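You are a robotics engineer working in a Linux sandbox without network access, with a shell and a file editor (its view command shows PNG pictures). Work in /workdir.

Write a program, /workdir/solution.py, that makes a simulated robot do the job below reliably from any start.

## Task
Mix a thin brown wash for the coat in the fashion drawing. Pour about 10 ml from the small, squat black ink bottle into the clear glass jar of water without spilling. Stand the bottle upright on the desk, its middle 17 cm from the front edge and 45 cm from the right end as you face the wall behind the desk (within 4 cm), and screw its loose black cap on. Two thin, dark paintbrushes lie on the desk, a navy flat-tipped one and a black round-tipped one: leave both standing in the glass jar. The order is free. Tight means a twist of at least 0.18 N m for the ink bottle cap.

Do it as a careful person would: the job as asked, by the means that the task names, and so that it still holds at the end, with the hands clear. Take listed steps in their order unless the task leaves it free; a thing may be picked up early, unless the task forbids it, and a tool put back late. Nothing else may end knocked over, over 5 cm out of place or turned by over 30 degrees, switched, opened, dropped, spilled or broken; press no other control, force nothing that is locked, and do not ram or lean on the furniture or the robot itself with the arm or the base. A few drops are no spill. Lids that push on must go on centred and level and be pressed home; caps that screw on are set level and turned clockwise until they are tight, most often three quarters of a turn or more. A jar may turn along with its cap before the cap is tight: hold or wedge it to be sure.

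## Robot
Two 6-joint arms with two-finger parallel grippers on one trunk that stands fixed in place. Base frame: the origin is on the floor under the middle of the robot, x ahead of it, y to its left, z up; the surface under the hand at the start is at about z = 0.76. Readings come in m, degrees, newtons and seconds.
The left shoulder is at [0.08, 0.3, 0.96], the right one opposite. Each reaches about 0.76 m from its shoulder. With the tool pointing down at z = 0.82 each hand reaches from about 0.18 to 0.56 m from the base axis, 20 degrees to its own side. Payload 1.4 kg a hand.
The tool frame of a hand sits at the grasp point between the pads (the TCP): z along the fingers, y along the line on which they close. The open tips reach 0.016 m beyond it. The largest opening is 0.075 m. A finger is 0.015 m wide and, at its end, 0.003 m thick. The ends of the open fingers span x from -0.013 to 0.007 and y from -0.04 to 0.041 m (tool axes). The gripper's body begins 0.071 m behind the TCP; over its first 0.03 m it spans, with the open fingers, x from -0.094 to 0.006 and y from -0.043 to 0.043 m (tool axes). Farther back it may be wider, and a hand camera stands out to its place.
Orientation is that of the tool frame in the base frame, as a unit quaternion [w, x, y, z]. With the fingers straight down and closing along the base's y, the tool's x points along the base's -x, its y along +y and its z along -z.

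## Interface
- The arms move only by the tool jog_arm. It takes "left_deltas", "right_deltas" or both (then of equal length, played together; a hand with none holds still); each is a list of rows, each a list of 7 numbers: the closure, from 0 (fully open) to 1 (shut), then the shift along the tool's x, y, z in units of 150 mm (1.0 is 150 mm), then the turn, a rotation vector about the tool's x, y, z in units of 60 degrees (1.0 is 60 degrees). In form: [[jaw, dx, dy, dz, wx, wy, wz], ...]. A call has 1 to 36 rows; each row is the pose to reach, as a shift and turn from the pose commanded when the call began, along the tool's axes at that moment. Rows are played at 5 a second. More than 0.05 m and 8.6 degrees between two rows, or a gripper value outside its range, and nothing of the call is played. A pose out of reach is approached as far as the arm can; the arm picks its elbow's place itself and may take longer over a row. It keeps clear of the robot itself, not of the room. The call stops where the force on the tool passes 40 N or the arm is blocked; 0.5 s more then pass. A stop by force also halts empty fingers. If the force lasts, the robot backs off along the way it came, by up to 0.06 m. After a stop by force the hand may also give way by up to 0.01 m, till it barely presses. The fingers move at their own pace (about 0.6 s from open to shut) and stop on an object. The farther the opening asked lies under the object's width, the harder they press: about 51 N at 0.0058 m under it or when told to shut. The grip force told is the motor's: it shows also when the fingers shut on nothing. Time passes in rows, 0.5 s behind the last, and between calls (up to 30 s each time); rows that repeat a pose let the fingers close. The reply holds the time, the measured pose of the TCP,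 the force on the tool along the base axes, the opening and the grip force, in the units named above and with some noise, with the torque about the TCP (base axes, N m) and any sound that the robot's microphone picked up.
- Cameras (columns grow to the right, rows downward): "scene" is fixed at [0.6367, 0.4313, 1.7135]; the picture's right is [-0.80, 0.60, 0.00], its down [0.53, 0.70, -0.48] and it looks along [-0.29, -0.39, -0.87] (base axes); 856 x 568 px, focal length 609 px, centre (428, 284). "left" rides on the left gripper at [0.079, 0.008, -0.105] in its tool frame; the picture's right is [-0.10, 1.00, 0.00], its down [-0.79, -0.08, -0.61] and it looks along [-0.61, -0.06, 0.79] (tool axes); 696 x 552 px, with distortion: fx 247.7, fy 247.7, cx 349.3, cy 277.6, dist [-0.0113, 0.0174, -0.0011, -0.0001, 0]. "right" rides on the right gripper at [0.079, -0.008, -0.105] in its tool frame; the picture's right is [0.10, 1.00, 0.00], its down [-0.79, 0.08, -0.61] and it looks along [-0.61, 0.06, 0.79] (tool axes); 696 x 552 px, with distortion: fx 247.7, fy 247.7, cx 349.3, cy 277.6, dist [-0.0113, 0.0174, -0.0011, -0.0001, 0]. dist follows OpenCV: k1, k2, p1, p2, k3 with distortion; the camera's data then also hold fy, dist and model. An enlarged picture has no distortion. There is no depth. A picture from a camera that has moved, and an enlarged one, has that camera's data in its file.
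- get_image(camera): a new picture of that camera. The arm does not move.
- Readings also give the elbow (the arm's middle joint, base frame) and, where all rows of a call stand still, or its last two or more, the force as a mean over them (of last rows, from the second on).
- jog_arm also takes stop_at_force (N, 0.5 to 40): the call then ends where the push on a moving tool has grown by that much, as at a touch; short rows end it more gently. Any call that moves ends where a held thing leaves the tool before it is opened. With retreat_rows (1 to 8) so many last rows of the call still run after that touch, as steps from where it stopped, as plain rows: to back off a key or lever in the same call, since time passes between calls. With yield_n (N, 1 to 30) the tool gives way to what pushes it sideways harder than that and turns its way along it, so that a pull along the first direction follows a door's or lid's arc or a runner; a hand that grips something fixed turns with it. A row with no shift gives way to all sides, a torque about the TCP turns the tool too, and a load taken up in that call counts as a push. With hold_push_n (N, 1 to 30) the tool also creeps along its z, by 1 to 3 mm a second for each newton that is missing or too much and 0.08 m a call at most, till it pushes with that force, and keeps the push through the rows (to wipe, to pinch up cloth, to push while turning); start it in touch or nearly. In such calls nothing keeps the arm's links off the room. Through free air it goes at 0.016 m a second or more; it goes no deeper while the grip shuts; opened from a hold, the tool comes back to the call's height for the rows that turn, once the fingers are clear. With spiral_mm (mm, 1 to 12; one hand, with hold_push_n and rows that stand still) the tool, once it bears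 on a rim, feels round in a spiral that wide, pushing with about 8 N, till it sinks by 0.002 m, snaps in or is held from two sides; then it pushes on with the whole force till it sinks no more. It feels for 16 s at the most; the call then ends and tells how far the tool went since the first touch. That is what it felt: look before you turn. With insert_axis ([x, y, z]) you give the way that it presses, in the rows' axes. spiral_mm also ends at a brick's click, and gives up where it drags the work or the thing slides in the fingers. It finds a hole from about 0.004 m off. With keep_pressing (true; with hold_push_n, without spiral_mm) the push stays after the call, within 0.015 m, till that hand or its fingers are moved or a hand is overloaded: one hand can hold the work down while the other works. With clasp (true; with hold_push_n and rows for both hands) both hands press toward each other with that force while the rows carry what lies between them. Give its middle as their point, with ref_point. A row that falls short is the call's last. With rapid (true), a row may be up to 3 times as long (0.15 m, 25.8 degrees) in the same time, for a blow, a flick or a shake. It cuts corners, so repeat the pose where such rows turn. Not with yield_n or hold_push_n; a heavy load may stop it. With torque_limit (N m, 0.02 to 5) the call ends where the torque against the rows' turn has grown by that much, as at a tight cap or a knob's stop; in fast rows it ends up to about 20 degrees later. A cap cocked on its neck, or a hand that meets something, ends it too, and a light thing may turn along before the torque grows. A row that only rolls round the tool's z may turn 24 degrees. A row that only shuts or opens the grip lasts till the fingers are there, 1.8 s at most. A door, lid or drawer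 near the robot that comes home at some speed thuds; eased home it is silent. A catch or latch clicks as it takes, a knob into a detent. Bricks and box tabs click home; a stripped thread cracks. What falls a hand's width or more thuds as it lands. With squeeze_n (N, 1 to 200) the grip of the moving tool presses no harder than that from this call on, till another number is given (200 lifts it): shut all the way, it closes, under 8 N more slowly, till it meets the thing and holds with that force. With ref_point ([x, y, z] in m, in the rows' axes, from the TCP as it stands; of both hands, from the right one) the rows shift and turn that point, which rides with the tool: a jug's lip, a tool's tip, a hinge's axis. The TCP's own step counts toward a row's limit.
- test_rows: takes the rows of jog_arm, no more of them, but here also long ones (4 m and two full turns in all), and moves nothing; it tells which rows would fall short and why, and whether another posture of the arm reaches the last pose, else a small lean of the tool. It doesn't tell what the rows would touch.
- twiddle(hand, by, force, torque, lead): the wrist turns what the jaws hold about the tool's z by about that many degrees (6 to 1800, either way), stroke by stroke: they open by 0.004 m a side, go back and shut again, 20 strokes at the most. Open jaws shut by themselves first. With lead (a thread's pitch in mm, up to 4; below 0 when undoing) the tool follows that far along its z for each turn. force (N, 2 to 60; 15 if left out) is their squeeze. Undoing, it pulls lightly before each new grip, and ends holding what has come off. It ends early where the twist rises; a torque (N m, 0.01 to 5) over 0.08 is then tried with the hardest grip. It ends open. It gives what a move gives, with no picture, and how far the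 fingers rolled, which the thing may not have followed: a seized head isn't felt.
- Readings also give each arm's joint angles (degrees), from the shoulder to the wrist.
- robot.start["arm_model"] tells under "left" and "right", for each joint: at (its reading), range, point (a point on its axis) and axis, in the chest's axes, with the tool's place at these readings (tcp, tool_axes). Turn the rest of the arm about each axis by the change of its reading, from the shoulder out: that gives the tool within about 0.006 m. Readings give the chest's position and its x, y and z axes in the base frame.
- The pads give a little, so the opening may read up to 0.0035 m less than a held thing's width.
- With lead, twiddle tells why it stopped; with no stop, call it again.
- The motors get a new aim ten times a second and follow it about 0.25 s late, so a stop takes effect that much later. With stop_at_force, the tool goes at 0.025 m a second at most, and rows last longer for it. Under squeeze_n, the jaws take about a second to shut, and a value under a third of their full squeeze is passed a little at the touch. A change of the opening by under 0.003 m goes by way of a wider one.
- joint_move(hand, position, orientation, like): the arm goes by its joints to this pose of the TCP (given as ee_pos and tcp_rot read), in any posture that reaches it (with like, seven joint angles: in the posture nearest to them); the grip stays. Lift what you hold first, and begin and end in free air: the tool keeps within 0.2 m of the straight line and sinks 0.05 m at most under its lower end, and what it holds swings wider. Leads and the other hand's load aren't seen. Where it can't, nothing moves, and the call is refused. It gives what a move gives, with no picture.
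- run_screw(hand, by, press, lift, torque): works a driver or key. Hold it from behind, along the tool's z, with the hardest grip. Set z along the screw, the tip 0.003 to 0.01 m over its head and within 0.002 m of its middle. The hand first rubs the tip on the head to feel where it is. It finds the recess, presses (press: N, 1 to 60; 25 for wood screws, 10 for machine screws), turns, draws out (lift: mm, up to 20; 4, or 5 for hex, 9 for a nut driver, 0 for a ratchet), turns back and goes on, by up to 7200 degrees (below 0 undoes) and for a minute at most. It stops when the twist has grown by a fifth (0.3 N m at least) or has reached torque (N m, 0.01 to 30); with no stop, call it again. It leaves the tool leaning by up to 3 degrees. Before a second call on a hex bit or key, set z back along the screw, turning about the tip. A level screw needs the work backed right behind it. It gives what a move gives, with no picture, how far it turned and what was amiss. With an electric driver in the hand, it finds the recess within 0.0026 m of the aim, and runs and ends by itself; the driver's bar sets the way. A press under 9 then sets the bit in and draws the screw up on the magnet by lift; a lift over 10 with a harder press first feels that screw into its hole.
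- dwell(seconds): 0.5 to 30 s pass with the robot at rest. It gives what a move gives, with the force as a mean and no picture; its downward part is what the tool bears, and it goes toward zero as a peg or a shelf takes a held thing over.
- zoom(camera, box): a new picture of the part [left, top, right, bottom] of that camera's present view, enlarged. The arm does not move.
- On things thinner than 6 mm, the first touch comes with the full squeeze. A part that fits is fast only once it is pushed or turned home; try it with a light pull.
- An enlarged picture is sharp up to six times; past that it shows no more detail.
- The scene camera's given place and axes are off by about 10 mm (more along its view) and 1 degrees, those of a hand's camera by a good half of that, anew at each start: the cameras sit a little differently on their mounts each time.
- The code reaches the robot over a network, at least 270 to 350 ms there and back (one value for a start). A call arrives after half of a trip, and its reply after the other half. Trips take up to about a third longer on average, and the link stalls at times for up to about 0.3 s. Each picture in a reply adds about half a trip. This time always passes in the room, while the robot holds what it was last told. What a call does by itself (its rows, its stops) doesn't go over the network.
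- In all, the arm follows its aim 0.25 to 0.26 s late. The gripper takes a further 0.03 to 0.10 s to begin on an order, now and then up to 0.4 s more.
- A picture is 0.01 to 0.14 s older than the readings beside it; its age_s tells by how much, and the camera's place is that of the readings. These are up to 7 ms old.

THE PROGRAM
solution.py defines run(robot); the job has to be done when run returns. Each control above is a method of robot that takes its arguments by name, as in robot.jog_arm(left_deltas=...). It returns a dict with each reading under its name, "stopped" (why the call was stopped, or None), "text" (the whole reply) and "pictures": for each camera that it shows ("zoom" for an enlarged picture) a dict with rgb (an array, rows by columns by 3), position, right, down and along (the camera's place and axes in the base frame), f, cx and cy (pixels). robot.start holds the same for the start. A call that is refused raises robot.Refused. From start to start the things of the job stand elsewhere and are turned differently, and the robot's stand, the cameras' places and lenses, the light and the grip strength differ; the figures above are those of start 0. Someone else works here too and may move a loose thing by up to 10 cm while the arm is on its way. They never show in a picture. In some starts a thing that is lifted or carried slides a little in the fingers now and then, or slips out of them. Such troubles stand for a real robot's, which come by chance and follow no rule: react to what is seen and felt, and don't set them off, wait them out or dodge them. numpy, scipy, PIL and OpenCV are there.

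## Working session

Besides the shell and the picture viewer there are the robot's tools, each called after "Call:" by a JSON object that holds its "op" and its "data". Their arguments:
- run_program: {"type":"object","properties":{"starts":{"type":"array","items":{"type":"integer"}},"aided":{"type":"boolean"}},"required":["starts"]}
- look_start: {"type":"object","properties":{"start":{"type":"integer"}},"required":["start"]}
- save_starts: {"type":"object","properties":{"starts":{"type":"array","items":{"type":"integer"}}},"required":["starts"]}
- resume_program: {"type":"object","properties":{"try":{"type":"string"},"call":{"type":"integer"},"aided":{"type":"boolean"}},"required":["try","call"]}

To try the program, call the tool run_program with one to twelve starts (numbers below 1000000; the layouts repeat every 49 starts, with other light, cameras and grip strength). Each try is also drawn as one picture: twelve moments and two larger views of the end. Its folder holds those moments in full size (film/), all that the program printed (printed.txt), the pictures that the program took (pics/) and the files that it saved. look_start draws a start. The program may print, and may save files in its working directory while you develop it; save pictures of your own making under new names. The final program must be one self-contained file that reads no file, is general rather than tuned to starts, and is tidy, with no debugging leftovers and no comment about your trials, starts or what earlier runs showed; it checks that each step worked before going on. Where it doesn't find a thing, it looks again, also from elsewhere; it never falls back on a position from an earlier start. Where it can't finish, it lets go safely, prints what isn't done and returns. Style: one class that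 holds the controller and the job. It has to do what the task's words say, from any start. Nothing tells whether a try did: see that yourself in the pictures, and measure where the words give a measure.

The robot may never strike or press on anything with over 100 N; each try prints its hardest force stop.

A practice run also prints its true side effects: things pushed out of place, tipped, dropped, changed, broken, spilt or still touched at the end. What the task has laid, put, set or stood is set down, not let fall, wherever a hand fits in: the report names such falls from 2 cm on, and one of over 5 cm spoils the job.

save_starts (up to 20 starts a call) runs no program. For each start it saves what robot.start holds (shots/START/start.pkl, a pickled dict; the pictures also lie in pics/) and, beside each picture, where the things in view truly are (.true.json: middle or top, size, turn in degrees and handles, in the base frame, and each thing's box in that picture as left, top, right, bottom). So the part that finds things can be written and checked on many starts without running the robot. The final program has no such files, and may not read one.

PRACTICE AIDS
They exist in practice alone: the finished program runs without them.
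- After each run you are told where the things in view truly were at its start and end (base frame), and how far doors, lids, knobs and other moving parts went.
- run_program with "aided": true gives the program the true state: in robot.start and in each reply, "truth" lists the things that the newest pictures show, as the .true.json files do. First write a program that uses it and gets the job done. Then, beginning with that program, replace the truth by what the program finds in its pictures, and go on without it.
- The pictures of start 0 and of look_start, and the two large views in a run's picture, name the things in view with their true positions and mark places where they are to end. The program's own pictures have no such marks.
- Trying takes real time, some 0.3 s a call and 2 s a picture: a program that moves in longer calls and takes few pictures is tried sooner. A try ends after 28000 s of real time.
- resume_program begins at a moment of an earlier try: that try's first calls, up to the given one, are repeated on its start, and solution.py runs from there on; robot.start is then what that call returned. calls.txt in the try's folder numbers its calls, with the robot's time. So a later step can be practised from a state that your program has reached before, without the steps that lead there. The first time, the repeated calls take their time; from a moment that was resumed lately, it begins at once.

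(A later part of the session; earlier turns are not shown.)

Call:
{"op": "run_program", "data": {"starts": [141,103,130,123,113,100,102,126], "aided": true}}

```text
start 141: the program ran to its end; ended at 746 s after 326 calls; force stops 0; side effects: none; picture: runs/031_start141/film.png
truly, at the start (base frame, m): ink bottle middle [0.448, 0.238, 0.784], turned -33.0 degrees; jar of clean water middle [0.311, 0.211, 0.814], turned -176.0 degrees; front right of the desk top [0.516, 0.021, 0.76], turned -45.0 degrees; navy flat brush middle [0.212, 0.24, 0.763], turned -45.0 degrees; black round brush middle [0.184, 0.495, 0.763], turned 135.0 degrees; long yellow brush middle [0.503, 0.424, 0.765], turned 177.0 degrees; navy fine liner middle [0.492, 0.436, 0.765], turned -3.0 degrees; ink bottle cap middle [0.475, 0.464, 0.766], turned -45.0 degrees; charcoal pencil middle [0.537, 0.422, 0.764], turned 8.0 degrees; white pastel pencil middle [0.559, 0.437, 0.764], turned 15.0 degrees; green sketching pencil middle [0.615, 0.17, 0.764], turned 52.0 degrees; blunt red pencil middle [0.645, 0.186, 0.764], turned 51.0 degrees; coat study middle [0.358, 0.624, 0.76], its own corners [[0.179, 0.596, 0.76], [0.325, 0.445, 0.76], [0.538, 0.652, 0.76], [0.392, 0.803, 0.76]], 100% lying open; warm lamp head middle [0.561, 0.236, 1.281], turned to -0.0 degrees (shut -35.0, open 35.0); wide red brush middle [0.56, 0.682, 0.765], turned 47.0 degrees; hair dryer middle [0.817, 0.222, 0.787], turned -46.0 degrees
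truly, at the end (base frame, m): ink bottle middle [0.419, 0.175, 0.784], turned -31.0 degrees; jar of clean water middle [0.311, 0.211, 0.814], turned -176.0 degrees; front right of the desk top [0.516, 0.021, 0.76], turned -45.0 degrees; navy flat brush middle [0.323, 0.198, 0.85], turned 33.0 degrees; black round brush middle [0.331, 0.212, 0.84], turned 31.0 degrees; coat study middle [0.361, 0.623, 0.76], its own corners [[0.182, 0.59, 0.76], [0.332, 0.443, 0.76], [0.54, 0.655, 0.76], [0.39, 0.802, 0.76]], 100% lying open; cap of the burnt sienna tube middle [0.123, 0.716, 0.772], turned -45.0 degrees; rinse cup middle [0.406, 0.735, 0.807], turned -44.0 degrees; green paint palette middle [0.214, 0.783, 0.762], turned -46.0 degrees; tube of burnt sienna paint middle [0.409, 0.807, 0.776], turned -73.0 degrees; paint spatula middle [0.32, 0.834, 0.772], turned 13.0 degrees; navy fine liner middle [0.491, 0.435, 0.765], turned -3.0 degrees; long yellow brush middle [0.503, 0.424, 0.765], turned 177.0 degrees; wide red brush middle [0.56, 0.682, 0.765], turned 47.0 degrees; tube of olive green paint middle [0.026, 0.845, 0.768], turned -56.0 degrees; charcoal pencil middle [0.537, 0.422, 0.764], turned 8.0 degrees
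truly, parts that move: warm lamp head turns from -35 (shut) to 35 (open) degrees: -0 at the start, -0 to -0 on the way, -0 at the end; hair dryer's key slides from 0 (shut) to 2 (open) mm: -0 at the start, -0 to -0 on the way, -0 at the end
se left bottle  sup 0.85 [ 1.  -0.2 -1.3] [0. 0. 0.] at [0.421 0.175 0.758] tilt 0.0 ([0.419, 0.175, 0.784], -31.0, 0)
DUMP stand_bottle243 after call 243 t 557.2
[243 557s] > stand_bottle
DUMP stand_brush243 after call 243 t 557.2
[243 557s] > stand_brush black brush
[243 557s] > pick left black brush
[244 557s] jar 1 [ 0.5 -0.2 -0. ]
[247 563s] close left black brush  sup 0.74 [ 0.  -1.9 -1. ] [-0.2  0.   0. ] at [0.13  0.441 0.762] tilt 90.0 ([0.184, 0.495, 0.763], 135.0, 90)
[252 572s] press 2.5 [0.9, -1.4, 3.1] M [0.06, -0.05, -0.03] z 18.1
[253 574s] press 0 [1.9, 2.0, 0.1] M [0.01, 0.0, 0.0] z 18.5
[254 577s] shut left 0.0024 37.2 tip z 2.8
[254 577s] hold left black brush 0.0024 37.2 lean 10 F [1.3, 1.8, 0.9]
[258 590s] jar 1 [ 0.4 -0.2 -0. ]
[260 595s] > let_go left
[270 619s] standing black brush True tilt 22
DUMP stand_brush270 after call 270 t 618.9
[270 619s] > stand_brush navy brush
[270 619s] > carry navy brush
[270 619s] > pick left navy brush
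[271 619s] jar 1 [-4.2  3.4  0. ]
[276 632s] close left navy brush  sup 0.82 [ 0.   0.5 -0.1] [0. 0. 0.] at [0.283 0.311 0.762] tilt 90.0 ([0.212, 0.24, 0.763], -45.0, 90)
[279 639s] press 2.5 [-4.5, -0.4, 4.9] M [0.07, -0.17, 0.09] z 16.5
[280 640s] press 0 [0.4, -0.8, 1.5] M [0.02, -0.06, -0.02] z 16.6
[281 643s] shut left 0.0037 36.2 tip z 0.5
[281 643s] hold left navy brush 0.0037 36.2 lean 0 F [0.5, 0.2, 0.1]
[282 645s] > put left
[288 665s] press 4 [3.5, -3.6, 6.4] M [0.09, 0.09, -0.05] z 2.0
[289 667s] press 0.5 [-0.6, 0.3, 0.3] M [0.01, 0.01, -0.01] z 3.3
[289 667s] > let_go left
[291 670s] press 0 [-0.5, -0.1, 0.2] M [0.0, 0.01, 0.01] z 19.1
[293 672s] close left navy brush  sup 0.92 [ 0.  -0.6 -0.2] [0.2 0.  0. ] at [0.477 0.06  0.762] tilt 90.0 ([0.475, 0.157, 0.763], -179.0, 90)
[293 672s] > pick left navy brush
[299 687s] close left navy brush  sup 0.86 [ 0.   0.5 -0. ] [ 0. -0.  0.] at [0.478 0.06  0.762] tilt 90.0 ([0.475, 0.157, 0.763], -179.0, 90)
[307 700s] press 2.5 [-3.4, -1.0, 2.1] M [0.02, -0.03, 0.03] z 16.7
[308 702s] press 0 [0.3, 0.1, 0.7] M [0.01, 0.0, 0.01] z 17.0
[309 704s] shut left 0.0029 31.9 tip z 1.1
[309 704s] hold left navy brush 0.0029 31.9 lean 9 F [1.8, -0.7, 1.1]
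[313 717s] jar 1 [-4.3  3.5 -0. ]
[316 723s] > let_go left
[326 746s] standing navy brush True tilt 32
The job is done.
[326 746s] END {'cap on', 'cap screwed down', 'cap tight', 'desk surveyed', 'navy brush in the jar', 'black brush in the jar', 'bottle in its place', 'ink poured'} [0.171 0.473 0.758]

start 103: the program ran to its end; ended at 983 s after 433 calls; force stops 0; side effects: none; picture: runs/031_start103/film.png
truly, at the start (base frame, m): ink bottle middle [0.734, -0.225, 0.784], turned 180.0 degrees; jar of clean water middle [0.483, -0.129, 0.814], turned 174.0 degrees; front right of the desk top [0.693, -0.297, 0.76], turned -45.0 degrees; navy flat brush middle [0.389, -0.078, 0.763], turned -45.0 degrees; black round brush middle [0.361, 0.177, 0.763], turned 135.0 degrees; cap of the burnt sienna tube middle [0.3, 0.398, 0.772], turned -45.0 degrees; coat study middle [0.535, 0.306, 0.76], its own corners [[0.356, 0.278, 0.76], [0.502, 0.127, 0.76], [0.715, 0.334, 0.76], [0.569, 0.485, 0.76]], 100% lying open; green paint palette middle [0.391, 0.465, 0.762], turned -46.0 degrees; rinse cup middle [0.583, 0.418, 0.807], turned -45.0 degrees; tube of burnt sienna paint middle [0.586, 0.489, 0.776], turned -73.0 degrees; paint spatula middle [0.497, 0.516, 0.772], turned 13.0 degrees; ink bottle cap middle [0.652, 0.146, 0.766], turned -45.0 degrees; tube of olive green paint middle [0.203, 0.527, 0.768], turned -56.0 degrees; navy fine liner middle [0.669, 0.117, 0.765], turned -3.0 degrees; wide red brush middle [0.737, 0.364, 0.765], turned 47.0 degrees; long yellow brush middle [0.68, 0.106, 0.765], turned 177.0 degrees
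truly, at the end (base frame, m): ink bottle middle [0.611, -0.164, 0.784], turned 64.0 degrees; jar of clean water middle [0.483, -0.129, 0.814], turned 174.0 degrees; front right of the desk top [0.693, -0.297, 0.76], turned -45.0 degrees; navy flat brush middle [0.471, -0.142, 0.85], turned 146.0 degrees; black round brush middle [0.485, -0.15, 0.84], turned 89.0 degrees; tube of olive green paint middle [0.203, 0.527, 0.768], turned -56.0 degrees; tube of yellow ochre paint middle [0.171, 0.6, 0.768], turned -43.0 degrees; cap of the yellow ochre tube middle [0.134, 0.561, 0.775], turned -43.0 degrees; tube of burnt umber paint middle [0.103, 0.614, 0.768], turned -49.0 degrees; cap of the burnt sienna tube middle [0.3, 0.398, 0.772], turned -45.0 degrees; green paint palette middle [0.391, 0.465, 0.762], turned -46.0 degrees; tube of titanium white paint middle [0.072, 0.676, 0.768], turned -46.0 degrees; paint rag middle [0.163, 0.797, 0.768], its own corners [[0.062, 0.781, 0.763], [0.158, 0.709, 0.763], [0.263, 0.804, 0.766], [0.154, 0.899, 0.764]], 89% lying open; tube of lemon yellow paint middle [0.011, 0.71, 0.768], turned -30.0 degrees; paint spatula middle [0.497, 0.516, 0.772], turned 13.0 degrees; water mister middle [0.414, 0.909, 0.872], turned -45.0 degrees
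truly, parts that move: daylight lamp head turns from -35 (shut) to 35 (open) degrees: -0 at the start, -0 to -0 on the way, -0 at the end; warm lamp head turns from -35 (shut) to 35 (open) degrees: -0 at the start, -0 to -0 on the way, -0 at the end
 navy brush
[321 707s] > pick left navy brush
[322 707s] jar 1 [-2.8  2.1  0. ]
[329 724s] close left navy brush  sup 0.86 [ 0.  -0.9 -1. ] [0.1 0.  0. ] at [ 0.457 -0.006  0.762] tilt 90.0 ([0.389, -0.078, 0.763], -45.0, 90)
[337 736s] UNSETTLED left 2.5 [ 1.2 -1.6  1.5] q [-62.5  65.6  47.4  61.6   0.7  71.9] lead [-0.1 -1.  -0.1 -0.2 -0.1  0.2] F [-0.4, 0.6, -1.7] time_s: 735.8
[340 740s] press 2.5 [2.9, -3.7, 3.2] M [0.05, 0.0, 0.06] z 15.5
[341 742s] press 0 [-1.5, 4.8, -0.2] M [0.0, -0.05, -0.01] z 16.8
[342 744s] shut left 0.0 43.8 tip z 0.7
[343 746s] hold left navy brush 0.0169 0.0 lean 0 F [0.5, 0.9, -0.2]
Traceback (most recent call last):
  File "solution.py", line 1689, in pick
    self.hold(hand, name, self.where[name])
    ~~~~~~~~~^^^^^^^^^^^^^^^^^^^^^^^^^^^^^^
  File "solution.py", line 2440, in hold
    try: return super().hold(hand, name, *a, **k)
                ~~~~~~~~~~~~^^^^^^^^^^^^^^^^^^^^^
  File "solution.py", line 1637, in hold
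    self.shut(hand, name, WIDTHS[name])
    ~~~~~~~~~^^^^^^^^^^^^^^^^^^^^^^^^^^
  File "solution.py", line 1633, in shut
    raise RuntimeError(f'the {hand} hand has missed the {name}')
RuntimeError: the left hand has missed the navy brush
Trouble: the left hand has missed the navy brush.
DUMP trouble343 after call 343 t 745.8
DUMP stand_brush347 after call 347 t 758.7
[347 759s] > stand_brush navy brush
[347 759s] > look_around
[387 860s] stock {'jar': [0.481, -0.127, 0.76], 'bottle': [0.609, -0.161, 0.76], 'navy brush': [0.479, 0.09, 0.762]} level 0.8224 cap z None
[395 894s] standing navy brush False False
[395 894s] > pick left navy brush
[396 894s] jar 1 [-2.2  1.9  0. ]
[401 910s] close left navy brush  sup 0.89 [ 0.   0.4 -1.5] [-0.  0.  0.] at [0.479 0.091 0.762] tilt 90.0 ([0.412, 0.018, 0.763], 135.0, 90)
[412 925s] UNSETTLED left 1.7 [ 0.5 -1.5  0.2] q [-53.7  47.5  83.2  44.2   0.7  80.4] lead [ 0.2  0.4  0.1  0.1 -0.   0.1] F [-2.9, 3.3, 1.1] time_s: 925.3
[413 927s] press 2.5 [3.0, -4.1, 3.6] M [0.02, 0.03, 0.03] z 15.6
[414 928s] press 0 [-0.9, -0.1, 1.2] M [0.01, 0.0, 0.02] z 16.1
[415 931s] shut left 0.003 34.9 tip z 0.2
[415 931s] hold left navy brush 0.003 34.9 lean 1 F [1.8, -1.3, -0.1]
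[419 945s] jar 1 [-2.4  2.1  0. ]
[422 951s] > let_go left
[433 982s] standing navy brush True tilt 31
The job is done.
[433 982s] END {'ink poured', 'black brush in the jar', 'bottle in its place', 'desk surveyed', 'cap tight', 'navy brush in the jar', 'cap screwed down', 'cap on'} [0.169 0.449 0.76 ]

start 130: the program ran to its end; ended at 1036 s after 428 calls; force stops 1, the hardest at 40 N; side effects: none; picture: runs/031_start130/film.png
truly, at the start (base frame, m): ink bottle middle [0.203, -0.477, 0.784], turned -76.0 degrees; jar of clean water middle [0.272, -0.191, 0.814], turned -101.0 degrees; front right of the desk top [0.092, -0.445, 0.76], turned -135.0 degrees; navy flat brush middle [0.311, -0.141, 0.763], turned -135.0 degrees; black round brush middle [0.566, -0.113, 0.763], turned 45.0 degrees; eraser middle [0.106, -0.672, 0.766], turned -115.0 degrees; blunt red pencil middle [0.257, -0.574, 0.764], turned -39.0 degrees; green sketching pencil middle [0.241, -0.544, 0.764], turned -38.0 degrees; hair dryer middle [0.293, -0.747, 0.787], turned -136.0 degrees; hair dryer's key middle [0.271, -0.789, 0.804], slid to -0.0 (shut 0.0, open 0.002); hair dryer cord middle [0.227, -0.911, 0.767]; charcoal pencil middle [0.492, -0.466, 0.764], turned -82.0 degrees; white pastel pencil middle [0.508, -0.489, 0.764], turned -75.0 degrees; long yellow brush middle [0.495, -0.433, 0.765], turned 87.0 degrees; navy fine liner middle [0.506, -0.421, 0.765], turned -93.0 degrees; warm lamp middle [0.499, -0.894, 0.78], turned -135.0 degrees
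truly, at the end (base frame, m): ink bottle middle [0.229, -0.364, 0.784], turned 21.0 degrees; jar of clean water middle [0.272, -0.191, 0.814], turned -101.0 degrees; front right of the desk top [0.092, -0.445, 0.76], turned -135.0 degrees; navy flat brush middle [0.283, -0.178, 0.85], turned 145.0 degrees; black round brush middle [0.255, -0.2, 0.839], turned 28.0 degrees; green sketching pencil middle [0.241, -0.544, 0.764], turned -38.0 degrees; blunt red pencil middle [0.257, -0.574, 0.764], turned -39.0 degrees; eraser middle [0.106, -0.672, 0.766], turned -115.0 degrees; ink bottle cap middle [0.229, -0.364, 0.804], turned 95.0 degrees; hair dryer middle [0.293, -0.747, 0.787], turned -136.0 degrees; hair dryer's key middle [0.271, -0.789, 0.804], slid to -0.0 (shut 0.0, open 0.002); charcoal pencil middle [0.492, -0.466, 0.764], turned -82.0 degrees; long yellow brush middle [0.495, -0.433, 0.765], turned 87.0 degrees; white pastel pencil middle [0.508, -0.489, 0.764], turned -75.0 degrees; warm lamp head middle [0.307, -0.49, 1.281], turned to -0.0 degrees (shut -35.0, open 35.0); navy fine liner middle [0.506, -0.421, 0.765], turned -93.0 degrees
truly, parts that move: hair dryer's key slides from 0 (shut) to 2 (open) mm: -0 at the start, -0 to -0 on the way, -0 at the end; warm lamp head turns from -35 (shut) to 35 (open) degrees: -0 at the start, -0 to -0 on the way, -0 at the end
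0s] hold left black brush 0.0169 0.2 lean 1 F [-0.2, 0.1, -0.3]
Traceback (most recent call last):
  File "solution.py", line 1689, in pick
    self.hold(hand, name, self.where[name])
    ~~~~~~~~~^^^^^^^^^^^^^^^^^^^^^^^^^^^^^^
  File "solution.py", line 2440, in hold
    try: return super().hold(hand, name, *a, **k)
                ~~~~~~~~~~~~^^^^^^^^^^^^^^^^^^^^^
  File "solution.py", line 1637, in hold
    self.shut(hand, name, WIDTHS[name])
    ~~~~~~~~~^^^^^^^^^^^^^^^^^^^^^^^^^^
  File "solution.py", line 1633, in shut
    raise RuntimeError(f'the {hand} hand has missed the {name}')
RuntimeError: the left hand has missed the black brush
Trouble: the left hand has missed the black brush.
DUMP trouble314 after call 314 t 730.2
DUMP stand_brush318 after call 318 t 740.6
[318 741s] > stand_brush black brush
[318 741s] > look_around
[357 841s] stock {'jar': [0.283, -0.193, 0.76], 'bottle': [0.242, -0.365, 0.76], 'black brush': [0.379, -0.125, 0.762], 'navy brush': [0.392, -0.213, 0.762]} level 0.8234 cap z None
[365 875s] standing black brush False False
[365 875s] > pick left black brush
[366 875s] jar 1 [-0.   0.1 -0. ]
[371 888s] close left black brush  sup 0.70 [-0.   1.8 -0. ] [ 0.3 -0.   0. ] at [ 0.38  -0.126  0.762] tilt 90.0 ([0.406, -0.056, 0.762], 148.0, 90)
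[381 903s] press 2.5 [-3.4, 1.6, 4.4] M [-0.05, -0.13, 0.04] z 14.9
[382 904s] press 0 [0.1, -0.8, 0.1] M [0.04, -0.03, 0.04] z 15.5
[383 907s] shut left 0.0025 31.3 tip z -0.5
[383 907s] hold left black brush 0.0025 31.3 lean 0 F [0.0, -0.1, 0.3]
[387 921s] jar 1 [-0.1  0.1 -0. ]
[390 927s] > let_go left
[401 966s] standing black brush True tilt 22
DUMP stand_brush401 after call 401 t 965.9
[401 966s] > stand_brush navy brush
[401 966s] > pick right navy brush
[402 966s] jar 1 [ 0.   0.1 -0. ]
[406 982s] close right navy brush  sup 0.94 [-0.   1.5 -1.1] [-0.1 -0.  -0. ] at [ 0.394 -0.213  0.762] tilt 90.0 ([0.311, -0.141, 0.763], -135.0, 90)
[409 989s] press 2.5 [-0.9, 2.4, 4.0] M [0.05, -0.02, 0.07] z 16.7
[410 991s] press 0 [-1.3, 0.7, 0.5] M [0.01, -0.05, -0.04] z 16.8
[411 994s] shut right 0.0032 32.0 tip z 0.8
[411 994s] hold right navy brush 0.0032 32.0 lean 0 F [-0.1, 0.8, -0.5]
[414 1003s] jar 1 [-0.1  0.  -0. ]
[418 1011s] > let_go right
[428 1036s] standing navy brush True tilt 33
The job is done.
[428 1036s] END {'black brush in the jar', 'ink poured', 'desk surveyed', 'cap screwed down', 'cap tight', 'bottle in its place', 'navy brush in the jar', 'cap on'} [0.169 0.45  0.76 ]

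start 123: the program ran to its end; ended at 1438 s after 563 calls; force stops 0; side effects: none; picture: runs/031_start123/film.png
truly, at the start (base frame, m): ink bottle middle [0.422, -0.295, 0.784], turned -172.0 degrees; jar of clean water middle [0.425, 0.076, 0.814], turned 72.0 degrees; front right of the desk top [0.33, -0.35, 0.76], turned -90.0 degrees; navy flat brush middle [0.269, 0.02, 0.763], turned -90.0 degrees; black round brush middle [0.43, 0.22, 0.763], turned 90.0 degrees; green sketching pencil middle [0.505, -0.314, 0.764], turned 7.0 degrees; blunt red pencil middle [0.537, -0.325, 0.764], turned 6.0 degrees; eraser middle [0.5, -0.5, 0.766], turned -70.0 degrees; coat study middle [0.645, 0.188, 0.76], its own corners [[0.498, 0.295, 0.76], [0.495, 0.085, 0.76], [0.792, 0.081, 0.76], [0.795, 0.291, 0.76]], 100% lying open; green paint palette middle [0.655, 0.402, 0.762], turned -91.0 degrees; hair dryer middle [0.685, -0.421, 0.787], turned -91.0 degrees; cap of the olive green tube middle [0.513, 0.589, 0.775], turned -101.0 degrees; long yellow brush middle [0.606, -0.056, 0.765], turned 132.0 degrees; charcoal pencil middle [0.628, -0.082, 0.764], turned -37.0 degrees; tube of olive green paint middle [0.566, 0.579, 0.768], turned -101.0 degrees; white pastel pencil middle [0.655, -0.086, 0.764], turned -30.0 degrees
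truly, at the end (base frame, m): ink bottle middle [0.387, -0.204, 0.784], turned -5.0 degrees; jar of clean water middle [0.425, 0.076, 0.814], turned 72.0 degrees; front right of the desk top [0.33, -0.35, 0.76], turned -90.0 degrees; navy flat brush middle [0.39, 0.032, 0.763], turned 77.0 degrees; cap of the burnt sienna tube middle [0.543, 0.419, 0.772], turned -90.0 degrees; green paint palette middle [0.655, 0.402, 0.762], turned -91.0 degrees; coat study middle [0.645, 0.188, 0.76], its own corners [[0.498, 0.295, 0.76], [0.495, 0.085, 0.76], [0.792, 0.081, 0.76], [0.795, 0.291, 0.76]], 100% lying open; tube of olive green paint middle [0.566, 0.579, 0.768], turned -101.0 degrees; rinse cup middle [0.758, 0.233, 0.807], turned -90.0 degrees; paint spatula middle [0.766, 0.363, 0.772], turned -32.0 degrees; tube of burnt sienna paint middle [0.81, 0.282, 0.776], turned -118.0 degrees; tube of yellow ochre paint middle [0.595, 0.654, 0.768], turned -88.0 degrees; eraser middle [0.5, -0.5, 0.766], turned -70.0 degrees; tube of burnt umber paint middle [0.557, 0.711, 0.768], turned -94.0 degrees; navy fine liner middle [0.606, -0.04, 0.765], turned -48.0 degrees; wide red brush middle [0.828, 0.086, 0.765], turned 2.0 degrees
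truly, parts that move: sharpener's crank turns from 0 (shut) to 360 (open) degrees: 0 at the start, 0 to 0 on the way, 0 at the end; warm lamp head turns from -35 (shut) to 35 (open) degrees: -0 at the start, -0 to -0 on the way, -0 at the end; hair dryer's key slides from 0 (shut) to 2 (open) mm: -0 at the start, -0 to -0 on the way, -0 at the end

Traceback (most recent call last):
  File "solution.py", line 1685, in pick
    self.close_in(hand, name, grasp, WIDTHS[name] + CLEARANCE)
    ~~~~~~~~~~~~~^^^^^^^^^^^^^^^^^^^^^^^^^^^^^^^^^^^^^^^^^^^^^
  File "solution.py", line 1676, in close_in
    self.shift(hand, shifted(self.approach(hand, name, grasp, opening), 0.004 * EZ), tolerance=0.0012)
                             ~~~~~~~~~~~~~^^^^^^^^^^^^^^^^^^^^^^^^^^^^
  File "solution.py", line 1670, in approach
    self.recheck(hand, name)
    ~~~~~~~~~~~~^^^^^^^^^^^^
  File "solution.py", line 1528, in recheck
    raise RuntimeError(f'the {name} is not where it was')
RuntimeError: the navy brush is not where it was
Trouble: the navy brush is not where it was.
DUMP trouble506 after call 506 t 1259.8
DUMP stand_brush509 after call 509 t 1270.7
[509 1271s] > stand_brush navy brush
[509 1271s] > look_around
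[549 1387s] stock {'jar': [0.432, 0.074, 0.76], 'bottle': [0.394, -0.206, 0.76], 'navy brush': [0.51, 0.496, 0.762]} level 0.8218 cap z None
[557 1422s] standing navy brush False False
[557 1422s] > pick left navy brush
[558 1422s] jar 1 [-0.3 -0.1  0. ]
[563 1436s] close left navy brush  sup 0.34 [-0.  -5.6  0. ] [-1.  0. -0.] at [0.515 0.496 0.762] tilt 90.0 ([0.39, 0.032, 0.763], 77.0, 90)
Traceback (most recent call last):
  File "solution.py", line 1685, in pick
    self.close_in(hand, name, grasp, WIDTHS[name] + CLEARANCE)
    ~~~~~~~~~~~~~^^^^^^^^^^^^^^^^^^^^^^^^^^^^^^^^^^^^^^^^^^^^^
  File "solution.py", line 1676, in close_in
    self.shift(hand, shifted(self.approach(hand, name, grasp, opening), 0.004 * EZ), tolerance=0.0012)
                             ~~~~~~~~~~~~~^^^^^^^^^^^^^^^^^^^^^^^^^^^^
  File "solution.py", line 1670, in approach
    self.recheck(hand, name)
    ~~~~~~~~~~~~^^^^^^^^^^^^
  File "solution.py", line 1528, in recheck
    raise RuntimeError(f'the {name} is not where it was')
RuntimeError: the navy brush is not where it was
Trouble: the navy brush is not where it was.
DUMP trouble563 after call 563 t 1436.3
Traceback (most recent call last):
  File "solution.py", line 2269, in work
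    self.attempt(*step)
    ~~~~~~~~~~~~^^^^^^^
  File "solution.py", line 2470, in attempt
    if self.troubles > TROUBLES: raise SystemError('troubles')
                                 ^^^^^^^^^^^^^^^^^^^^^^^^^^^^^
SystemError: troubles
[563 1436s] END {'cap tight', 'desk surveyed', 'black brush in the jar', 'cap on', 'bottle in its place', 'ink poured', 'cap screwed down'} [0.188 0.448 0.76 ]

start 113: the program ran to its end; ended at 645 s after 303 calls; force stops 1, the hardest at 40 N; side effects: none; picture: runs/031_start113/film.png
truly, at the start (base frame, m): ink bottle middle [0.451, -0.356, 0.784], turned 164.0 degrees; jar of clean water middle [0.476, 0.05, 0.814], turned 75.0 degrees; front right of the desk top [0.38, -0.3, 0.76], turned -90.0 degrees; navy flat brush middle [0.319, 0.07, 0.763], turned -90.0 degrees; black round brush middle [0.48, 0.27, 0.763], turned 90.0 degrees; green sketching pencil middle [0.555, -0.264, 0.764], turned 7.0 degrees; blunt red pencil middle [0.587, -0.275, 0.764], turned 6.0 degrees; eraser middle [0.55, -0.45, 0.766], turned -70.0 degrees; coat study middle [0.695, 0.238, 0.76], its own corners [[0.548, 0.345, 0.76], [0.545, 0.135, 0.76], [0.842, 0.131, 0.76], [0.845, 0.341, 0.76]], 100% lying open; hair dryer middle [0.735, -0.371, 0.787], turned -91.0 degrees; green paint palette middle [0.705, 0.452, 0.762], turned -91.0 degrees; hair dryer's key middle [0.749, -0.416, 0.804], slid to -0.0 (shut 0.0, open 0.002); ink bottle cap middle [0.664, 0.042, 0.766], turned -90.0 degrees; cap of the olive green tube middle [0.563, 0.639, 0.775], turned -101.0 degrees; long yellow brush middle [0.656, -0.006, 0.765], turned 132.0 degrees; charcoal pencil middle [0.678, -0.032, 0.764], turned -37.0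 degrees
truly, at the end (base frame, m): ink bottle middle [0.392, -0.15, 0.784], turned -44.0 degrees; jar of clean water middle [0.476, 0.05, 0.814], turned 75.0 degrees; front right of the desk top [0.38, -0.3, 0.76], turned -90.0 degrees; navy flat brush middle [0.487, 0.063, 0.85], turned 129.0 degrees; black round brush middle [0.485, 0.039, 0.837], turned 72.0 degrees; eraser middle [0.55, -0.45, 0.766], turned -70.0 degrees
truly, parts that move: hair dryer's key slides from 0 (shut) to 2 (open) mm: -0 at the start, -0 to -0 on the way, -0 at the end; warm lamp head turns from -35 (shut) to 35 (open) degrees: -0 at the start, -0 to -0 on the way, -0 at the end
-0.2 -0.5 -1.6] F [1.4, -0.3, 0.4] [1.7, -2.2, -0.5] M [-0.01, -0.04, 0.36] open 0.0254 0.0449
[214 460s] shut left 0.0441 53.7 tip z 14.0
[215 462s] twist 0.28 other -0.22 lead [ 0.  -0.5  0.8 -0.8 -0.7  1.7] [-0.5 -0.9  0.9 -0.4 -0.3 -1.6] F [3.8, -0.7, -1.6] [1.3, 0.6, 0.0] M [0.01, 0.04, 0.28] open 0.0254 0.0441
[216 464s] twist 0.36 other -0.30 lead [ 0.1 -0.6  0.8 -0.7 -0.5  1.9] [-0.5 -0.8  0.8 -0.4 -0.4 -1.8] F [3.9, -0.5, 0.8] [0.2, 0.9, -0.2] M [-0.1, 0.1, 0.36] open 0.0254 0.0441
[223 475s] close right bottle  sup 0.70 [ 0.6 -3.3  0.1] [0. 0. 0.] at [ 0.398 -0.146  0.759] tilt 0.0 ([0.392, -0.15, 0.784], -44.0, 0)
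DUMP stand_bottle225 after call 225 t 487.6
[225 488s] > stand_bottle
DUMP stand_brush225 after call 225 t 487.6
[225 488s] > stand_brush black brush
[225 488s] > pick left black brush
[226 488s] jar 1 [ 0.8  0.7 -0. ]
[233 500s] close left black brush  sup 0.79 [-0.  -0.2  0.4] [ 0.1 -0.   0. ] at [0.403 0.274 0.762] tilt 90.0 ([0.48, 0.27, 0.763], 90.0, 90)
[244 516s] press 2.5 [-4.3, 0.3, 0.6] M [-0.01, -0.02, -0.08] z 16.8
[245 517s] press 0 [6.7, -0.9, -0.6] M [0.05, 0.1, 0.01] z 20.5
[246 520s] shut left 0.0023 32.9 tip z 3.4
[246 520s] hold left black brush 0.0023 32.9 lean 10 F [0.0, -0.6, 0.6]
[250 533s] jar 1 [ 0.4  1.  -0. ]
[253 540s] > let_go left
[263 563s] standing black brush True tilt 26
DUMP stand_brush263 after call 263 t 563.2
[263 563s] > stand_brush navy brush
[263 563s] > pick left navy brush
[264 563s] jar 1 [-1.2 -1.5  0. ]
[268 575s] close left navy brush  sup 0.84 [-0.  -0.3 -0.1] [ 0. -0.  0.] at [0.421 0.074 0.762] tilt 90.0 ([0.319, 0.07, 0.763], -90.0, 90)
[276 587s] UNSETTLED left 1.7 [-1.1 -0.7  1.1] q [-42.1  30.  115.7  35.9   2.3 -40.7] lead [-0.6 -1.1 -0.1  0.5  0.5 -0.6] F [0.6, -1.5, -2.6] time_s: 586.7
[284 596s] UNSETTLED left 3.2 [-2.4  1.9 -0.2] q [-42.2  30.4 115.7  34.9   2.4 -40.9] lead [-0.7 -0.6 -0.2  0.2  0.4 -0.5] F [-1.0, 2.3, -0.7] time_s: 595.7
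[285 597s] press 2.5 [-0.3, 0.7, 1.2] M [0.02, 0.05, 0.0] z 17.7
[286 599s] press 0 [-2.3, 1.1, -0.2] M [-0.05, 0.02, 0.01] z 16.3
[287 602s] shut left 0.0031 33.0 tip z -0.0
[287 602s] hold left navy brush 0.0031 33.0 lean 1 F [-1.7, 0.1, 0.8]
[291 614s] jar 1 [-1.6 -1.7 -0. ]
[293 619s] > let_go left
[303 645s] standing navy brush True tilt 34
The job is done.
[303 645s] END {'cap screwed down', 'cap tight', 'desk surveyed', 'black brush in the jar', 'ink poured', 'navy brush in the jar', 'bottle in its place', 'cap on'} [0.143 0.448 0.759]

start 100: the program did not end by itself; ended at 128 s after 58 calls; force stops 0; side effects: none; picture: runs/031_start100/film.png
truly, at the start (base frame, m): ink bottle middle [0.521, -0.237, 0.784], turned 170.0 degrees; jar of clean water middle [0.391, -0.056, 0.814], turned 138.0 degrees; front right of the desk top [0.43, -0.3, 0.76], turned -90.0 degrees; navy flat brush middle [0.369, 0.07, 0.763], turned -90.0 degrees; black round brush middle [0.53, 0.27, 0.763], turned 90.0 degrees; green sketching pencil middle [0.605, -0.264, 0.764], turned 7.0 degrees; blunt red pencil middle [0.637, -0.275, 0.764], turned 6.0 degrees; eraser middle [0.6, -0.45, 0.766], turned -70.0 degrees; coat study middle [0.745, 0.238, 0.76], its own corners [[0.598, 0.345, 0.76], [0.595, 0.135, 0.76], [0.892, 0.131, 0.76], [0.895, 0.341, 0.76]], 100% lying open; hair dryer middle [0.785, -0.371, 0.787], turned -91.0 degrees; green paint palette middle [0.755, 0.452, 0.762], turned -91.0 degrees; cap of the olive green tube middle [0.613, 0.639, 0.775], turned -101.0 degrees; ink bottle cap middle [0.714, 0.042, 0.766], turned -90.0 degrees; hair dryer's key middle [0.799, -0.416, 0.804], slid to -0.0 (shut 0.0, open 0.002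); long yellow brush middle [0.706, -0.006, 0.765], turned 132.0 degrees; tube of olive green paint middle [0.666, 0.629, 0.768], turned -101.0 degrees
truly, at the end (base frame, m): ink bottle middle [0.521, -0.237, 0.784], turned 170.0 degrees; jar of clean water middle [0.391, -0.056, 0.814], turned 138.0 degrees; front right of the desk top [0.43, -0.3, 0.76], turned -90.0 degrees; navy flat brush middle [0.369, 0.07, 0.763], turned -90.0 degrees; black round brush middle [0.53, 0.27, 0.763], turned 90.0 degrees; eraser middle [0.6, -0.45, 0.766], turned -70.0 degrees
truly, parts that move: hair dryer's key slides from 0 (shut) to 2 (open) mm: -0 at the start, -0 to -0 on the way, -0 at the end; warm lamp head turns from -35 (shut) to 35 (open) degrees: -0 at the start, -0 to -0 on the way, -0 at the end

start 102: the program ran to its end; ended at 763 s after 359 calls; force stops 0; side effects: none; picture: runs/031_start102/film.png
truly, at the start (base frame, m): ink bottle middle [0.491, -0.372, 0.784], turned 77.0 degrees; jar of clean water middle [0.503, 0.09, 0.814], turned 42.0 degrees; front right of the desk top [0.43, -0.35, 0.76], turned -90.0 degrees; navy flat brush middle [0.369, 0.02, 0.763], turned -90.0 degrees; black round brush middle [0.53, 0.22, 0.763], turned 90.0 degrees; green sketching pencil middle [0.605, -0.314, 0.764], turned 7.0 degrees; blunt red pencil middle [0.637, -0.325, 0.764], turned 6.0 degrees; eraser middle [0.6, -0.5, 0.766], turned -70.0 degrees; cap of the olive green tube middle [0.613, 0.589, 0.775], turned -101.0 degrees; coat study middle [0.745, 0.188, 0.76], its own corners [[0.598, 0.295, 0.76], [0.595, 0.085, 0.76], [0.892, 0.081, 0.76], [0.895, 0.291, 0.76]], 100% lying open; hair dryer middle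 [0.785, -0.421, 0.787], turned -91.0 degrees; green paint palette middle [0.755, 0.402, 0.762], turned -91.0 degrees; tube of olive green paint middle [0.666, 0.579, 0.768], turned -101.0 degrees; long yellow brush middle [0.706, -0.056, 0.765], turned 132.0 degrees; charcoal pencil middle [0.728, -0.082, 0.764], turned -37.0 degrees; navy fine liner middle [0.706, -0.04, 0.765], turned -48.0 degrees
truly, at the end (base frame, m): ink bottle middle [0.442, -0.201, 0.784], turned -105.0 degrees; jar of clean water middle [0.503, 0.09, 0.814], turned 42.0 degrees; front right of the desk top [0.43, -0.35, 0.76], turned -90.0 degrees; navy flat brush middle [0.512, 0.105, 0.85], turned 133.0 degrees; black round brush middle [0.512, 0.091, 0.833], turned 42.0 degrees; eraser middle [0.6, -0.5, 0.766], turned -70.0 degrees
truly, parts that move: hair dryer's key slides from 0 (shut) to 2 (open) mm: -0 at the start, -0 to -0 on the way, -0 at the end; warm lamp head turns from -35 (shut) to 35 (open) degrees: -0 at the start, -0 to -0 on the way, -0 at the end
08, 0.27] open 0.0254 0.0448
[271 576s] twist 0.35 other -0.23 lead [ 0.1 -0.4  0.7 -0.2 -0.4  1.6] [ 0.1 -0.9  0.  -0.5 -0.3 -0.6] F [7.3, -1.6, -0.1] [0.9, -1.3, -0.2] M [-0.19, 0.12, 0.35] open 0.0254 0.0448
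[272 578s] twist 0.34 other -0.24 lead [ 0.  -0.3  0.6  0.1 -0.5  1.6] [ 0.1 -0.9  0.  -0.5 -0.4 -0.8] F [6.4, -3.3, 0.4] [0.4, -1.4, 0.6] M [-0.11, 0.19, 0.34] open 0.0254 0.0448
[273 580s] twist 0.37 other -0.27 lead [-0.2 -0.3  0.7 -0.1 -0.5  1.6] [ 0.1 -0.9  0.  -0.5 -0.4 -0.8] F [3.3, -1.4, -0.5] [2.2, -1.1, 0.1] M [-0.04, 0.09, 0.37] open 0.0254 0.0448
[277 588s] shut left 0.0444 49.8 tip z 15.4
[278 590s] twist 0.36 other -0.23 lead [-0.1 -0.6  1.  -0.7 -1.   1.6] [ 0.1 -0.8 -0.1 -0.3 -0.6 -1. ] F [4.6, -1.1, 0.4] [2.0, -1.4, 0.7] M [-0.04, 0.12, 0.36] open 0.0254 0.0443
[285 601s] close right bottle  sup 1.00 [-0.  -1.  -1.4] [-0.  0. -0.] at [ 0.443 -0.198  0.756] tilt 0.0 ([0.442, -0.201, 0.784], -105.0, 0)
DUMP stand_bottle287 after call 287 t 614.2
[287 614s] > stand_bottle
DUMP stand_brush287 after call 287 t 614.2
[287 614s] > stand_brush black brush
[287 614s] > pick left black brush
[288 614s] jar 1 [ 0.7  0.8 -0. ]
[293 624s] close left black brush  sup 0.71 [-0.  -0.9 -0.5] [-0.6 -0.  -0. ] at [0.449 0.224 0.762] tilt 90.0 ([0.53, 0.22, 0.763], 90.0, 90)
[305 642s] press 2.5 [-4.1, 0.5, -0.2] M [-0.04, -0.06, 0.01] z 16.2
[306 643s] press 0 [-0.7, 0.0, 0.4] M [0.02, -0.07, -0.03] z 16.2
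[307 646s] shut left 0.0025 31.0 tip z 1.3
[307 646s] hold left black brush 0.0025 31.0 lean 19 F [-0.9, 0.8, -0.3]
[310 656s] jar 1 [ 0.6  0.9 -0. ]
[313 662s] > let_go left
[323 685s] standing black brush True tilt 33
DUMP stand_brush323 after call 323 t 685.4
[323 685s] > stand_brush navy brush
[323 685s] > pick left navy brush
[324 685s] jar 1 [-2.4 -1.3 -0. ]
[329 699s] close left navy brush  sup 0.89 [ 0.  -0.7 -0.8] [-0.2  0.  -0. ] at [0.469 0.022 0.762] tilt 90.0 ([0.369, 0.02, 0.763], -90.0, 90)
[339 713s] press 2.5 [-2.2, 3.1, 2.5] M [-0.06, -0.01, -0.03] z 14.4
[340 715s] press 0 [1.9, -2.0, 0.7] M [-0.04, -0.04, 0.04] z 14.6
[341 718s] shut left 0.0028 30.8 tip z -1.2
[341 718s] hold left navy brush 0.0028 30.8 lean 10 F [1.4, -1.8, 0.3]
[345 730s] jar 1 [-1.9 -2.  -0. ]
[349 737s] > let_go left
[359 763s] standing navy brush True tilt 32
The job is done.
[359 763s] END {'ink poured', 'cap tight', 'bottle in its place', 'cap on', 'desk surveyed', 'navy brush in the jar', 'black brush in the jar', 'cap screwed down'} [0.144 0.446 0.756]

start 126: the program ran to its end; ended at 719 s after 341 calls; force stops 0; side effects: none; picture: runs/031_start126/film.png
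truly, at the start (base frame, m): ink bottle middle [0.74, -0.223, 0.784], turned -47.0 degrees; jar of clean water middle [0.462, -0.135, 0.814], turned -138.0 degrees; front right of the desk top [0.693, -0.297, 0.76], turned -45.0 degrees; navy flat brush middle [0.389, -0.078, 0.763], turned -45.0 degrees; black round brush middle [0.361, 0.177, 0.763], turned 135.0 degrees; cap of the burnt sienna tube middle [0.3, 0.398, 0.772], turned -45.0 degrees; coat study middle [0.535, 0.306, 0.76], its own corners [[0.356, 0.278, 0.76], [0.502, 0.127, 0.76], [0.715, 0.334, 0.76], [0.569, 0.485, 0.76]], 100% lying open; green paint palette middle [0.391, 0.465, 0.762], turned -46.0 degrees; rinse cup middle [0.583, 0.418, 0.807], turned -45.0 degrees; tube of burnt sienna paint middle [0.586, 0.489, 0.776], turned -73.0 degrees; paint spatula middle [0.497, 0.516, 0.772], turned 13.0 degrees; tube of olive green paint middle [0.203, 0.527, 0.768], turned -56.0 degrees; ink bottle cap middle [0.652, 0.146, 0.766], turned -45.0 degrees; navy fine liner middle [0.669, 0.117, 0.765], turned -3.0 degrees; wide red brush middle [0.737, 0.364, 0.765], turned 47.0 degrees; long yellow brush middle [0.68, 0.106, 0.765], turned 177.0 degrees
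truly, at the end (base frame, m): ink bottle middle [0.608, -0.161, 0.784], turned 94.0 degrees; jar of clean water middle [0.462, -0.135, 0.814], turned -137.0 degrees; front right of the desk top [0.693, -0.297, 0.76], turned -45.0 degrees; navy flat brush middle [0.443, -0.134, 0.851], turned 173.0 degrees; black round brush middle [0.469, -0.118, 0.839], turned -3.0 degrees; tube of yellow ochre paint middle [0.171, 0.6, 0.768], turned -43.0 degrees; daylight lamp head middle [0.239, 0.816, 1.139], turned to -0.0 degrees (shut -35.0, open 35.0); cap of the yellow ochre tube middle [0.134, 0.561, 0.775], turned -43.0 degrees; tube of olive green paint middle [0.203, 0.527, 0.768], turned -56.0 degrees; tube of burnt umber paint middle [0.103, 0.614, 0.768], turned -49.0 degrees; tube of titanium white paint middle [0.072, 0.676, 0.768], turned -46.0 degrees; paint rag middle [0.163, 0.797, 0.768], its own corners [[0.062, 0.781, 0.763], [0.158, 0.709, 0.763], [0.263, 0.804, 0.766], [0.154, 0.899, 0.764]], 89% lying open; cap of the burnt sienna tube middle [0.3, 0.398, 0.772], turned -45.0 degrees; green paint palette middle [0.391, 0.465, 0.762], turned -46.0 degrees; tube of lemon yellow paint middle [0.011, 0.71, 0.768], turned -30.0 degrees; sharpener's crank middle [-0.06, 0.739, 0.857], turned to 0.0 degrees (shut 0.0, open 360.0)
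truly, parts that move: daylight lamp head turns from -35 (shut) to 35 (open) degrees: -0 at the start, -0 to -0 on the way, -0 at the end; sharpener's crank turns from 0 (shut) to 360 (open) degrees: 0 at the start, 0 to 0 on the way, 0 at the end; daylight lamp post turns from -50 (shut) to 50 (open) degrees: -0 at the start, -0 to -0 on the way, -0 at the end; warm lamp head turns from -35 (shut) to 35 (open) degrees: -0 at the start, -0 to -0 on the way, -0 at the end
[ 0.318 -0.02   0.759] tilt 0.0 ([0.319, -0.02, 0.784], 64.0, 0)
[253 534s] shut right 0.044 51.7 tip z 12.0
[253 534s] hold right bottle 0.044 51.7 lean 30 F [0.6, -1.3, 3.3]
[254 534s] close right bottle held sup 0.81 [-0.1  0.  -0.1] [ 0. -0. -0.] at [ 0.317 -0.02   0.759] tilt 0.0 ([0.319, -0.019, 0.784], 64.0, 0)
[255 536s] > put right
[257 544s] close right bottle held sup 0.75 [-0.  0. -0.] [ 0. -0.  0.] at [ 0.603 -0.17   0.792] tilt 0.1 ([0.604, -0.166, 0.816], 95.0, 0)
[267 557s] press 4 [3.4, -1.2, 3.1] M [0.01, 0.09, 0.04] z -1.5
[268 558s] press 0.5 [-14.5, -2.3, 0.4] M [0.03, -0.02, 0.03] z 1.5
[268 558s] > let_go right
[270 562s] press 0 [-5.3, -0.7, -2.0] M [-0.01, 0.02, 0.02] z 24.4
[272 564s] close right bottle  sup 0.80 [ 0.1 -0.4  0.9] [ 0. -0. -0.] at [ 0.606 -0.163  0.76 ] tilt 0.0 ([0.608, -0.161, 0.784], 94.0, 0)
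DUMP stand_brush272 after call 272 t 563.8
[272 564s] > stand_brush black brush
[272 564s] > pick left black brush
[274 573s] jar 1 [-1.4 -0.  -0. ]
[277 578s] close left black brush  sup 0.87 [-0.   1.2  0.3] [ 0.3 -0.   0. ] at [0.306 0.119 0.762] tilt 90.0 ([0.361, 0.177, 0.763], 135.0, 90)
[283 588s] press 2.5 [1.8, -0.7, 2.3] M [0.02, 0.0, 0.0] z 15.7
[284 589s] press 0 [2.6, -1.5, -1.1] M [-0.02, -0.07, 0.05] z 15.9
[285 592s] shut left 0.0026 32.5 tip z 0.0
[285 592s] hold left black brush 0.0026 32.5 lean 0 F [-0.1, -0.4, -0.3]
[289 604s] jar 1 [-1.4 -0.  -0. ]
[296 614s] > let_go left
[307 645s] standing black brush True tilt 21
DUMP stand_brush307 after call 307 t 645.0
[307 645s] > stand_brush navy brush
[307 645s] > pick right navy brush
[308 645s] jar 1 [-1.   0.7  0. ]
[312 656s] close right navy brush  sup 0.76 [-0.  -0.9 -0.1] [-0.1 -0.  -0. ] at [ 0.456 -0.012  0.762] tilt 90.0 ([0.389, -0.078, 0.763], -45.0, 90)
[323 671s] UNSETTLED right 1.4 [-1.1 -0.7 -0.5] q [ 30.   13.7 144.7 -10.6  -7.7 -12. ] lead [-0.2  0.5  0.1  0.3  0.  -0.3] F [-0.3, 0.8, 0.1] time_s: 671.3
[324 673s] press 2.5 [-2.7, -0.7, 1.5] M [0.04, 0.02, -0.04] z 11.9
[325 674s] press 0 [0.4, 1.3, 0.2] M [0.0, 0.04, 0.02] z 11.7
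[326 677s] shut right 0.0026 32.1 tip z -2.4
[326 677s] hold right navy brush 0.0026 32.1 lean 27 F [0.2, 0.1, -0.1]
[330 689s] jar 1 [-1.   0.7  0. ]
[331 693s] > let_go right
[341 718s] standing navy brush True tilt 31
The job is done.
[341 718s] END {'cap on', 'cap screwed down', 'bottle in its place', 'navy brush in the jar', 'cap tight', 'black brush in the jar', 'ink poured', 'desk surveyed'} [0.17 0.45 0.76]
```

```bash
cd /workdir; tail -5 runs/031_start100/printed.txt; sort -k2 -n /tmp/mem.txt | head -3; tail -3 /tmp/mem.txt; dmesg 2>/dev/null | tail -5; grep -n "stand_brush black" -A100 runs/031_start123/printed.txt | grep -v "^.*File\|~~~\|^[0-9]*-    " | cut -c1-220 | head -90
```

```text
00:02:10
00:04:10
00:06:10
03:08:12
Mem:            3984         358        3627          13         224        3625
0.17 0.13 0.22 2/130 2390
82:[218 516s] > stand_brush black brush
83-[218 516s] > pick left black brush
84-[219 516s] jar 1 [0.9 0.4 0. ]
85-[225 527s] close left black brush  sup 0.82 [-0.   0.2 -0.5] [ 0.4 -0.   0. ] at [0.359 0.217 0.762] tilt 90.0 ([0.43, 0.22, 0.763], 90.0, 90)
86-[233 538s] UNSETTLED left 2.0 [1.5 0.1 1.3] q [-10.   61.4  57.7  62.9  -0.9  -7.1] lead [ 0.1 -1.   0.2 -0.2  0.1  0.1] F [-4.2, 0.6, -0.8] time_s: 538.5
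87-[241 548s] UNSETTLED left 1.7 [ 1.5 -0.3  0.6] q [-10.1  61.6  58.   62.4  -1.2  -7.5] lead [-0.1 -0.4 -0.2 -0.   0.3  0. ] F [-5.9, 1.9, -0.1] time_s: 547.6
88-[242 549s] press 2.5 [-0.3, 0.3, 0.7] M [0.03, 0.0, 0.01] z 16.7
89-[243 550s] press 0 [-4.6, 0.7, 0.9] M [-0.02, 0.02, -0.01] z 16.5
90-[244 554s] shut left 0.0025 35.9 tip z 0.5
91-[244 554s] hold left black brush 0.0025 35.9 lean 0 F [-3.9, 1.3, 0.1]
92-[248 565s] jar 1 [1.  0.4 0. ]
93-[250 571s] > let_go left
94-[260 596s] standing black brush True tilt 24
95-DUMP stand_brush260 after call 260 t 596.3
96-[260 596s] > stand_brush navy brush
97-[260 596s] > carry navy brush
98-[260 596s] > pick left navy brush
99-[261 596s] jar 1 [0.4 1.4 0. ]
100-[264 612s] close left navy brush  sup 0.89 [ 0.  -1.4  0.8] [-0.1  0.   0. ] at [0.376 0.017 0.762] tilt 90.0 ([0.269, 0.02, 0.763], -90.0, 90)
101-[267 619s] press 2.5 [-0.5, 0.0, 2.9] M [-0.09, -0.05, 0.01] z 16.3
102-[268 620s] press 0 [-0.5, 0.1, 0.3] M [0.0, 0.02, -0.01] z 16.5
103-[269 623s] shut left 0.004 35.7 tip z 0.6
104-[269 623s] hold left navy brush 0.004 35.7 lean 0 F [0.0, 0.7, 0.2]
105-[270 625s] > put left
106-[274 637s] press 4 [-2.0, 0.5, 8.4] M [-0.11, 0.02, -0.05] z 1.7
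107-[275 638s] press 0.5 [0.1, 0.4, 0.5] M [-0.03, 0.01, -0.01] z 2.0
108-[275 638s] > let_go left
109-[277 642s] press 0 [-0.5, 0.2, 0.4] M [-0.01, -0.03, 0.02] z 17.1
110-[279 644s] close left navy brush  sup 0.92 [-0.  -0.3  0.5] [ 0.1 -0.  -0. ] at [0.287 0.077 0.762] tilt 90.0 ([0.306, 0.175, 0.763], 165.0, 90)
111-[279 644s] > pick left navy brush
112-[280 644s] jar 1 [0.6 1.2 0. ]
113-[283 656s] close left navy brush  sup 1.00 [-0.   0.2 -0.3] [-0. -0.  0.] at [0.287 0.076 0.762] tilt 90.0 ([0.306, 0.175, 0.763], 165.0, 90)
114-[286 662s] press 2.5 [-2.2, 0.0, 4.5] M [0.06, -0.01, -0.01] z 16.2
115-[287 664s] press 0 [-0.5, -0.2, 0.1] M [-0.03, 0.01, -0.02] z 16.7
116-[288 667s] shut left 0.0032 35.4 tip z 0.5
117-[288 667s] hold left navy brush 0.0032 35.4 lean 0 F [0.6, -1.0, 0.7]
118-[292 682s] jar 1 [0.5 1.3 0. ]
119-[295 689s] > let_go left
120-[305 712s] standing navy brush False False
121-Traceback (most recent call last):
130-RuntimeError: the navy brush is not to be seen in the jar
131-Trouble: the navy brush is not to be seen in the jar.
132-DUMP trouble305 after call 305 t 712.0
133-DUMP stand_brush307 after call 307 t 715.1
134-[307 715s] > stand_brush navy brush
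135-[307 715s] > look_around
136-[345 805s] stock {'jar': [0.432, 0.074, 0.76], 'bottle': [0.393, -0.205, 0.76], 'navy brush': [0.507, 0.295, 0.762]} level 0.8218 cap z None
137-[353 841s] standing navy brush False False
138-[353 841s] > pick left navy brush
139-[354 841s] jar 1 [-0.3 -0.1  0. ]
140-[359 852s] close left navy brush  sup 0.22 [-0.   2.8 -0. ] [ 0.5 -0.  -0. ] at [0.51  0.294 0.762] tilt 90.0 ([0.39, 0.032, 0.763], 77.0, 90)
141-Traceback (most recent call last):
153-RuntimeError: the navy brush is not where it was
154-Trouble: the navy brush is not where it was.
155-DUMP trouble359 after call 359 t 851.7
156-DUMP stand_brush362 after call 362 t 859.6
157-[362 860s] > stand_brush navy brush
158-[362 860s] > look_around
159-[402 961s] stock {'jar': [0.432, 0.074, 0.76], 'bottle': [0.394, -0.205, 0.76]} level 0.8218 cap z None
160-[410 994s] standing navy brush False False
161-[410 994s] > look_around
162-[450 1094s] stock {'jar': [0.432, 0.074, 0.76], 'bottle': [0.394, -0.205, 0.76]} level 0.8218 cap z None
163-Traceback (most recent call last):
174-RuntimeError: the navy brush is not to be seen
175-Trouble: the navy brush is not to be seen.
176-DUMP trouble450 after call 450 t 1094.0
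177-DUMP stand_brush452 after call 452 t 1109.8
178-[452 1110s] > stand_brush navy brush
179-[452 1110s] > look_around
180-[494 1214s] stock {'jar': [0.432, 0.074, 0.76], 'bottle': [0.394, -0.205, 0.76], 'navy brush': [0.51, 0.51, 0.762]} level 0.8218 cap z None
181-[502 1248s] standing navy brush False False
182-[502 1248s] > pick left navy brush
```

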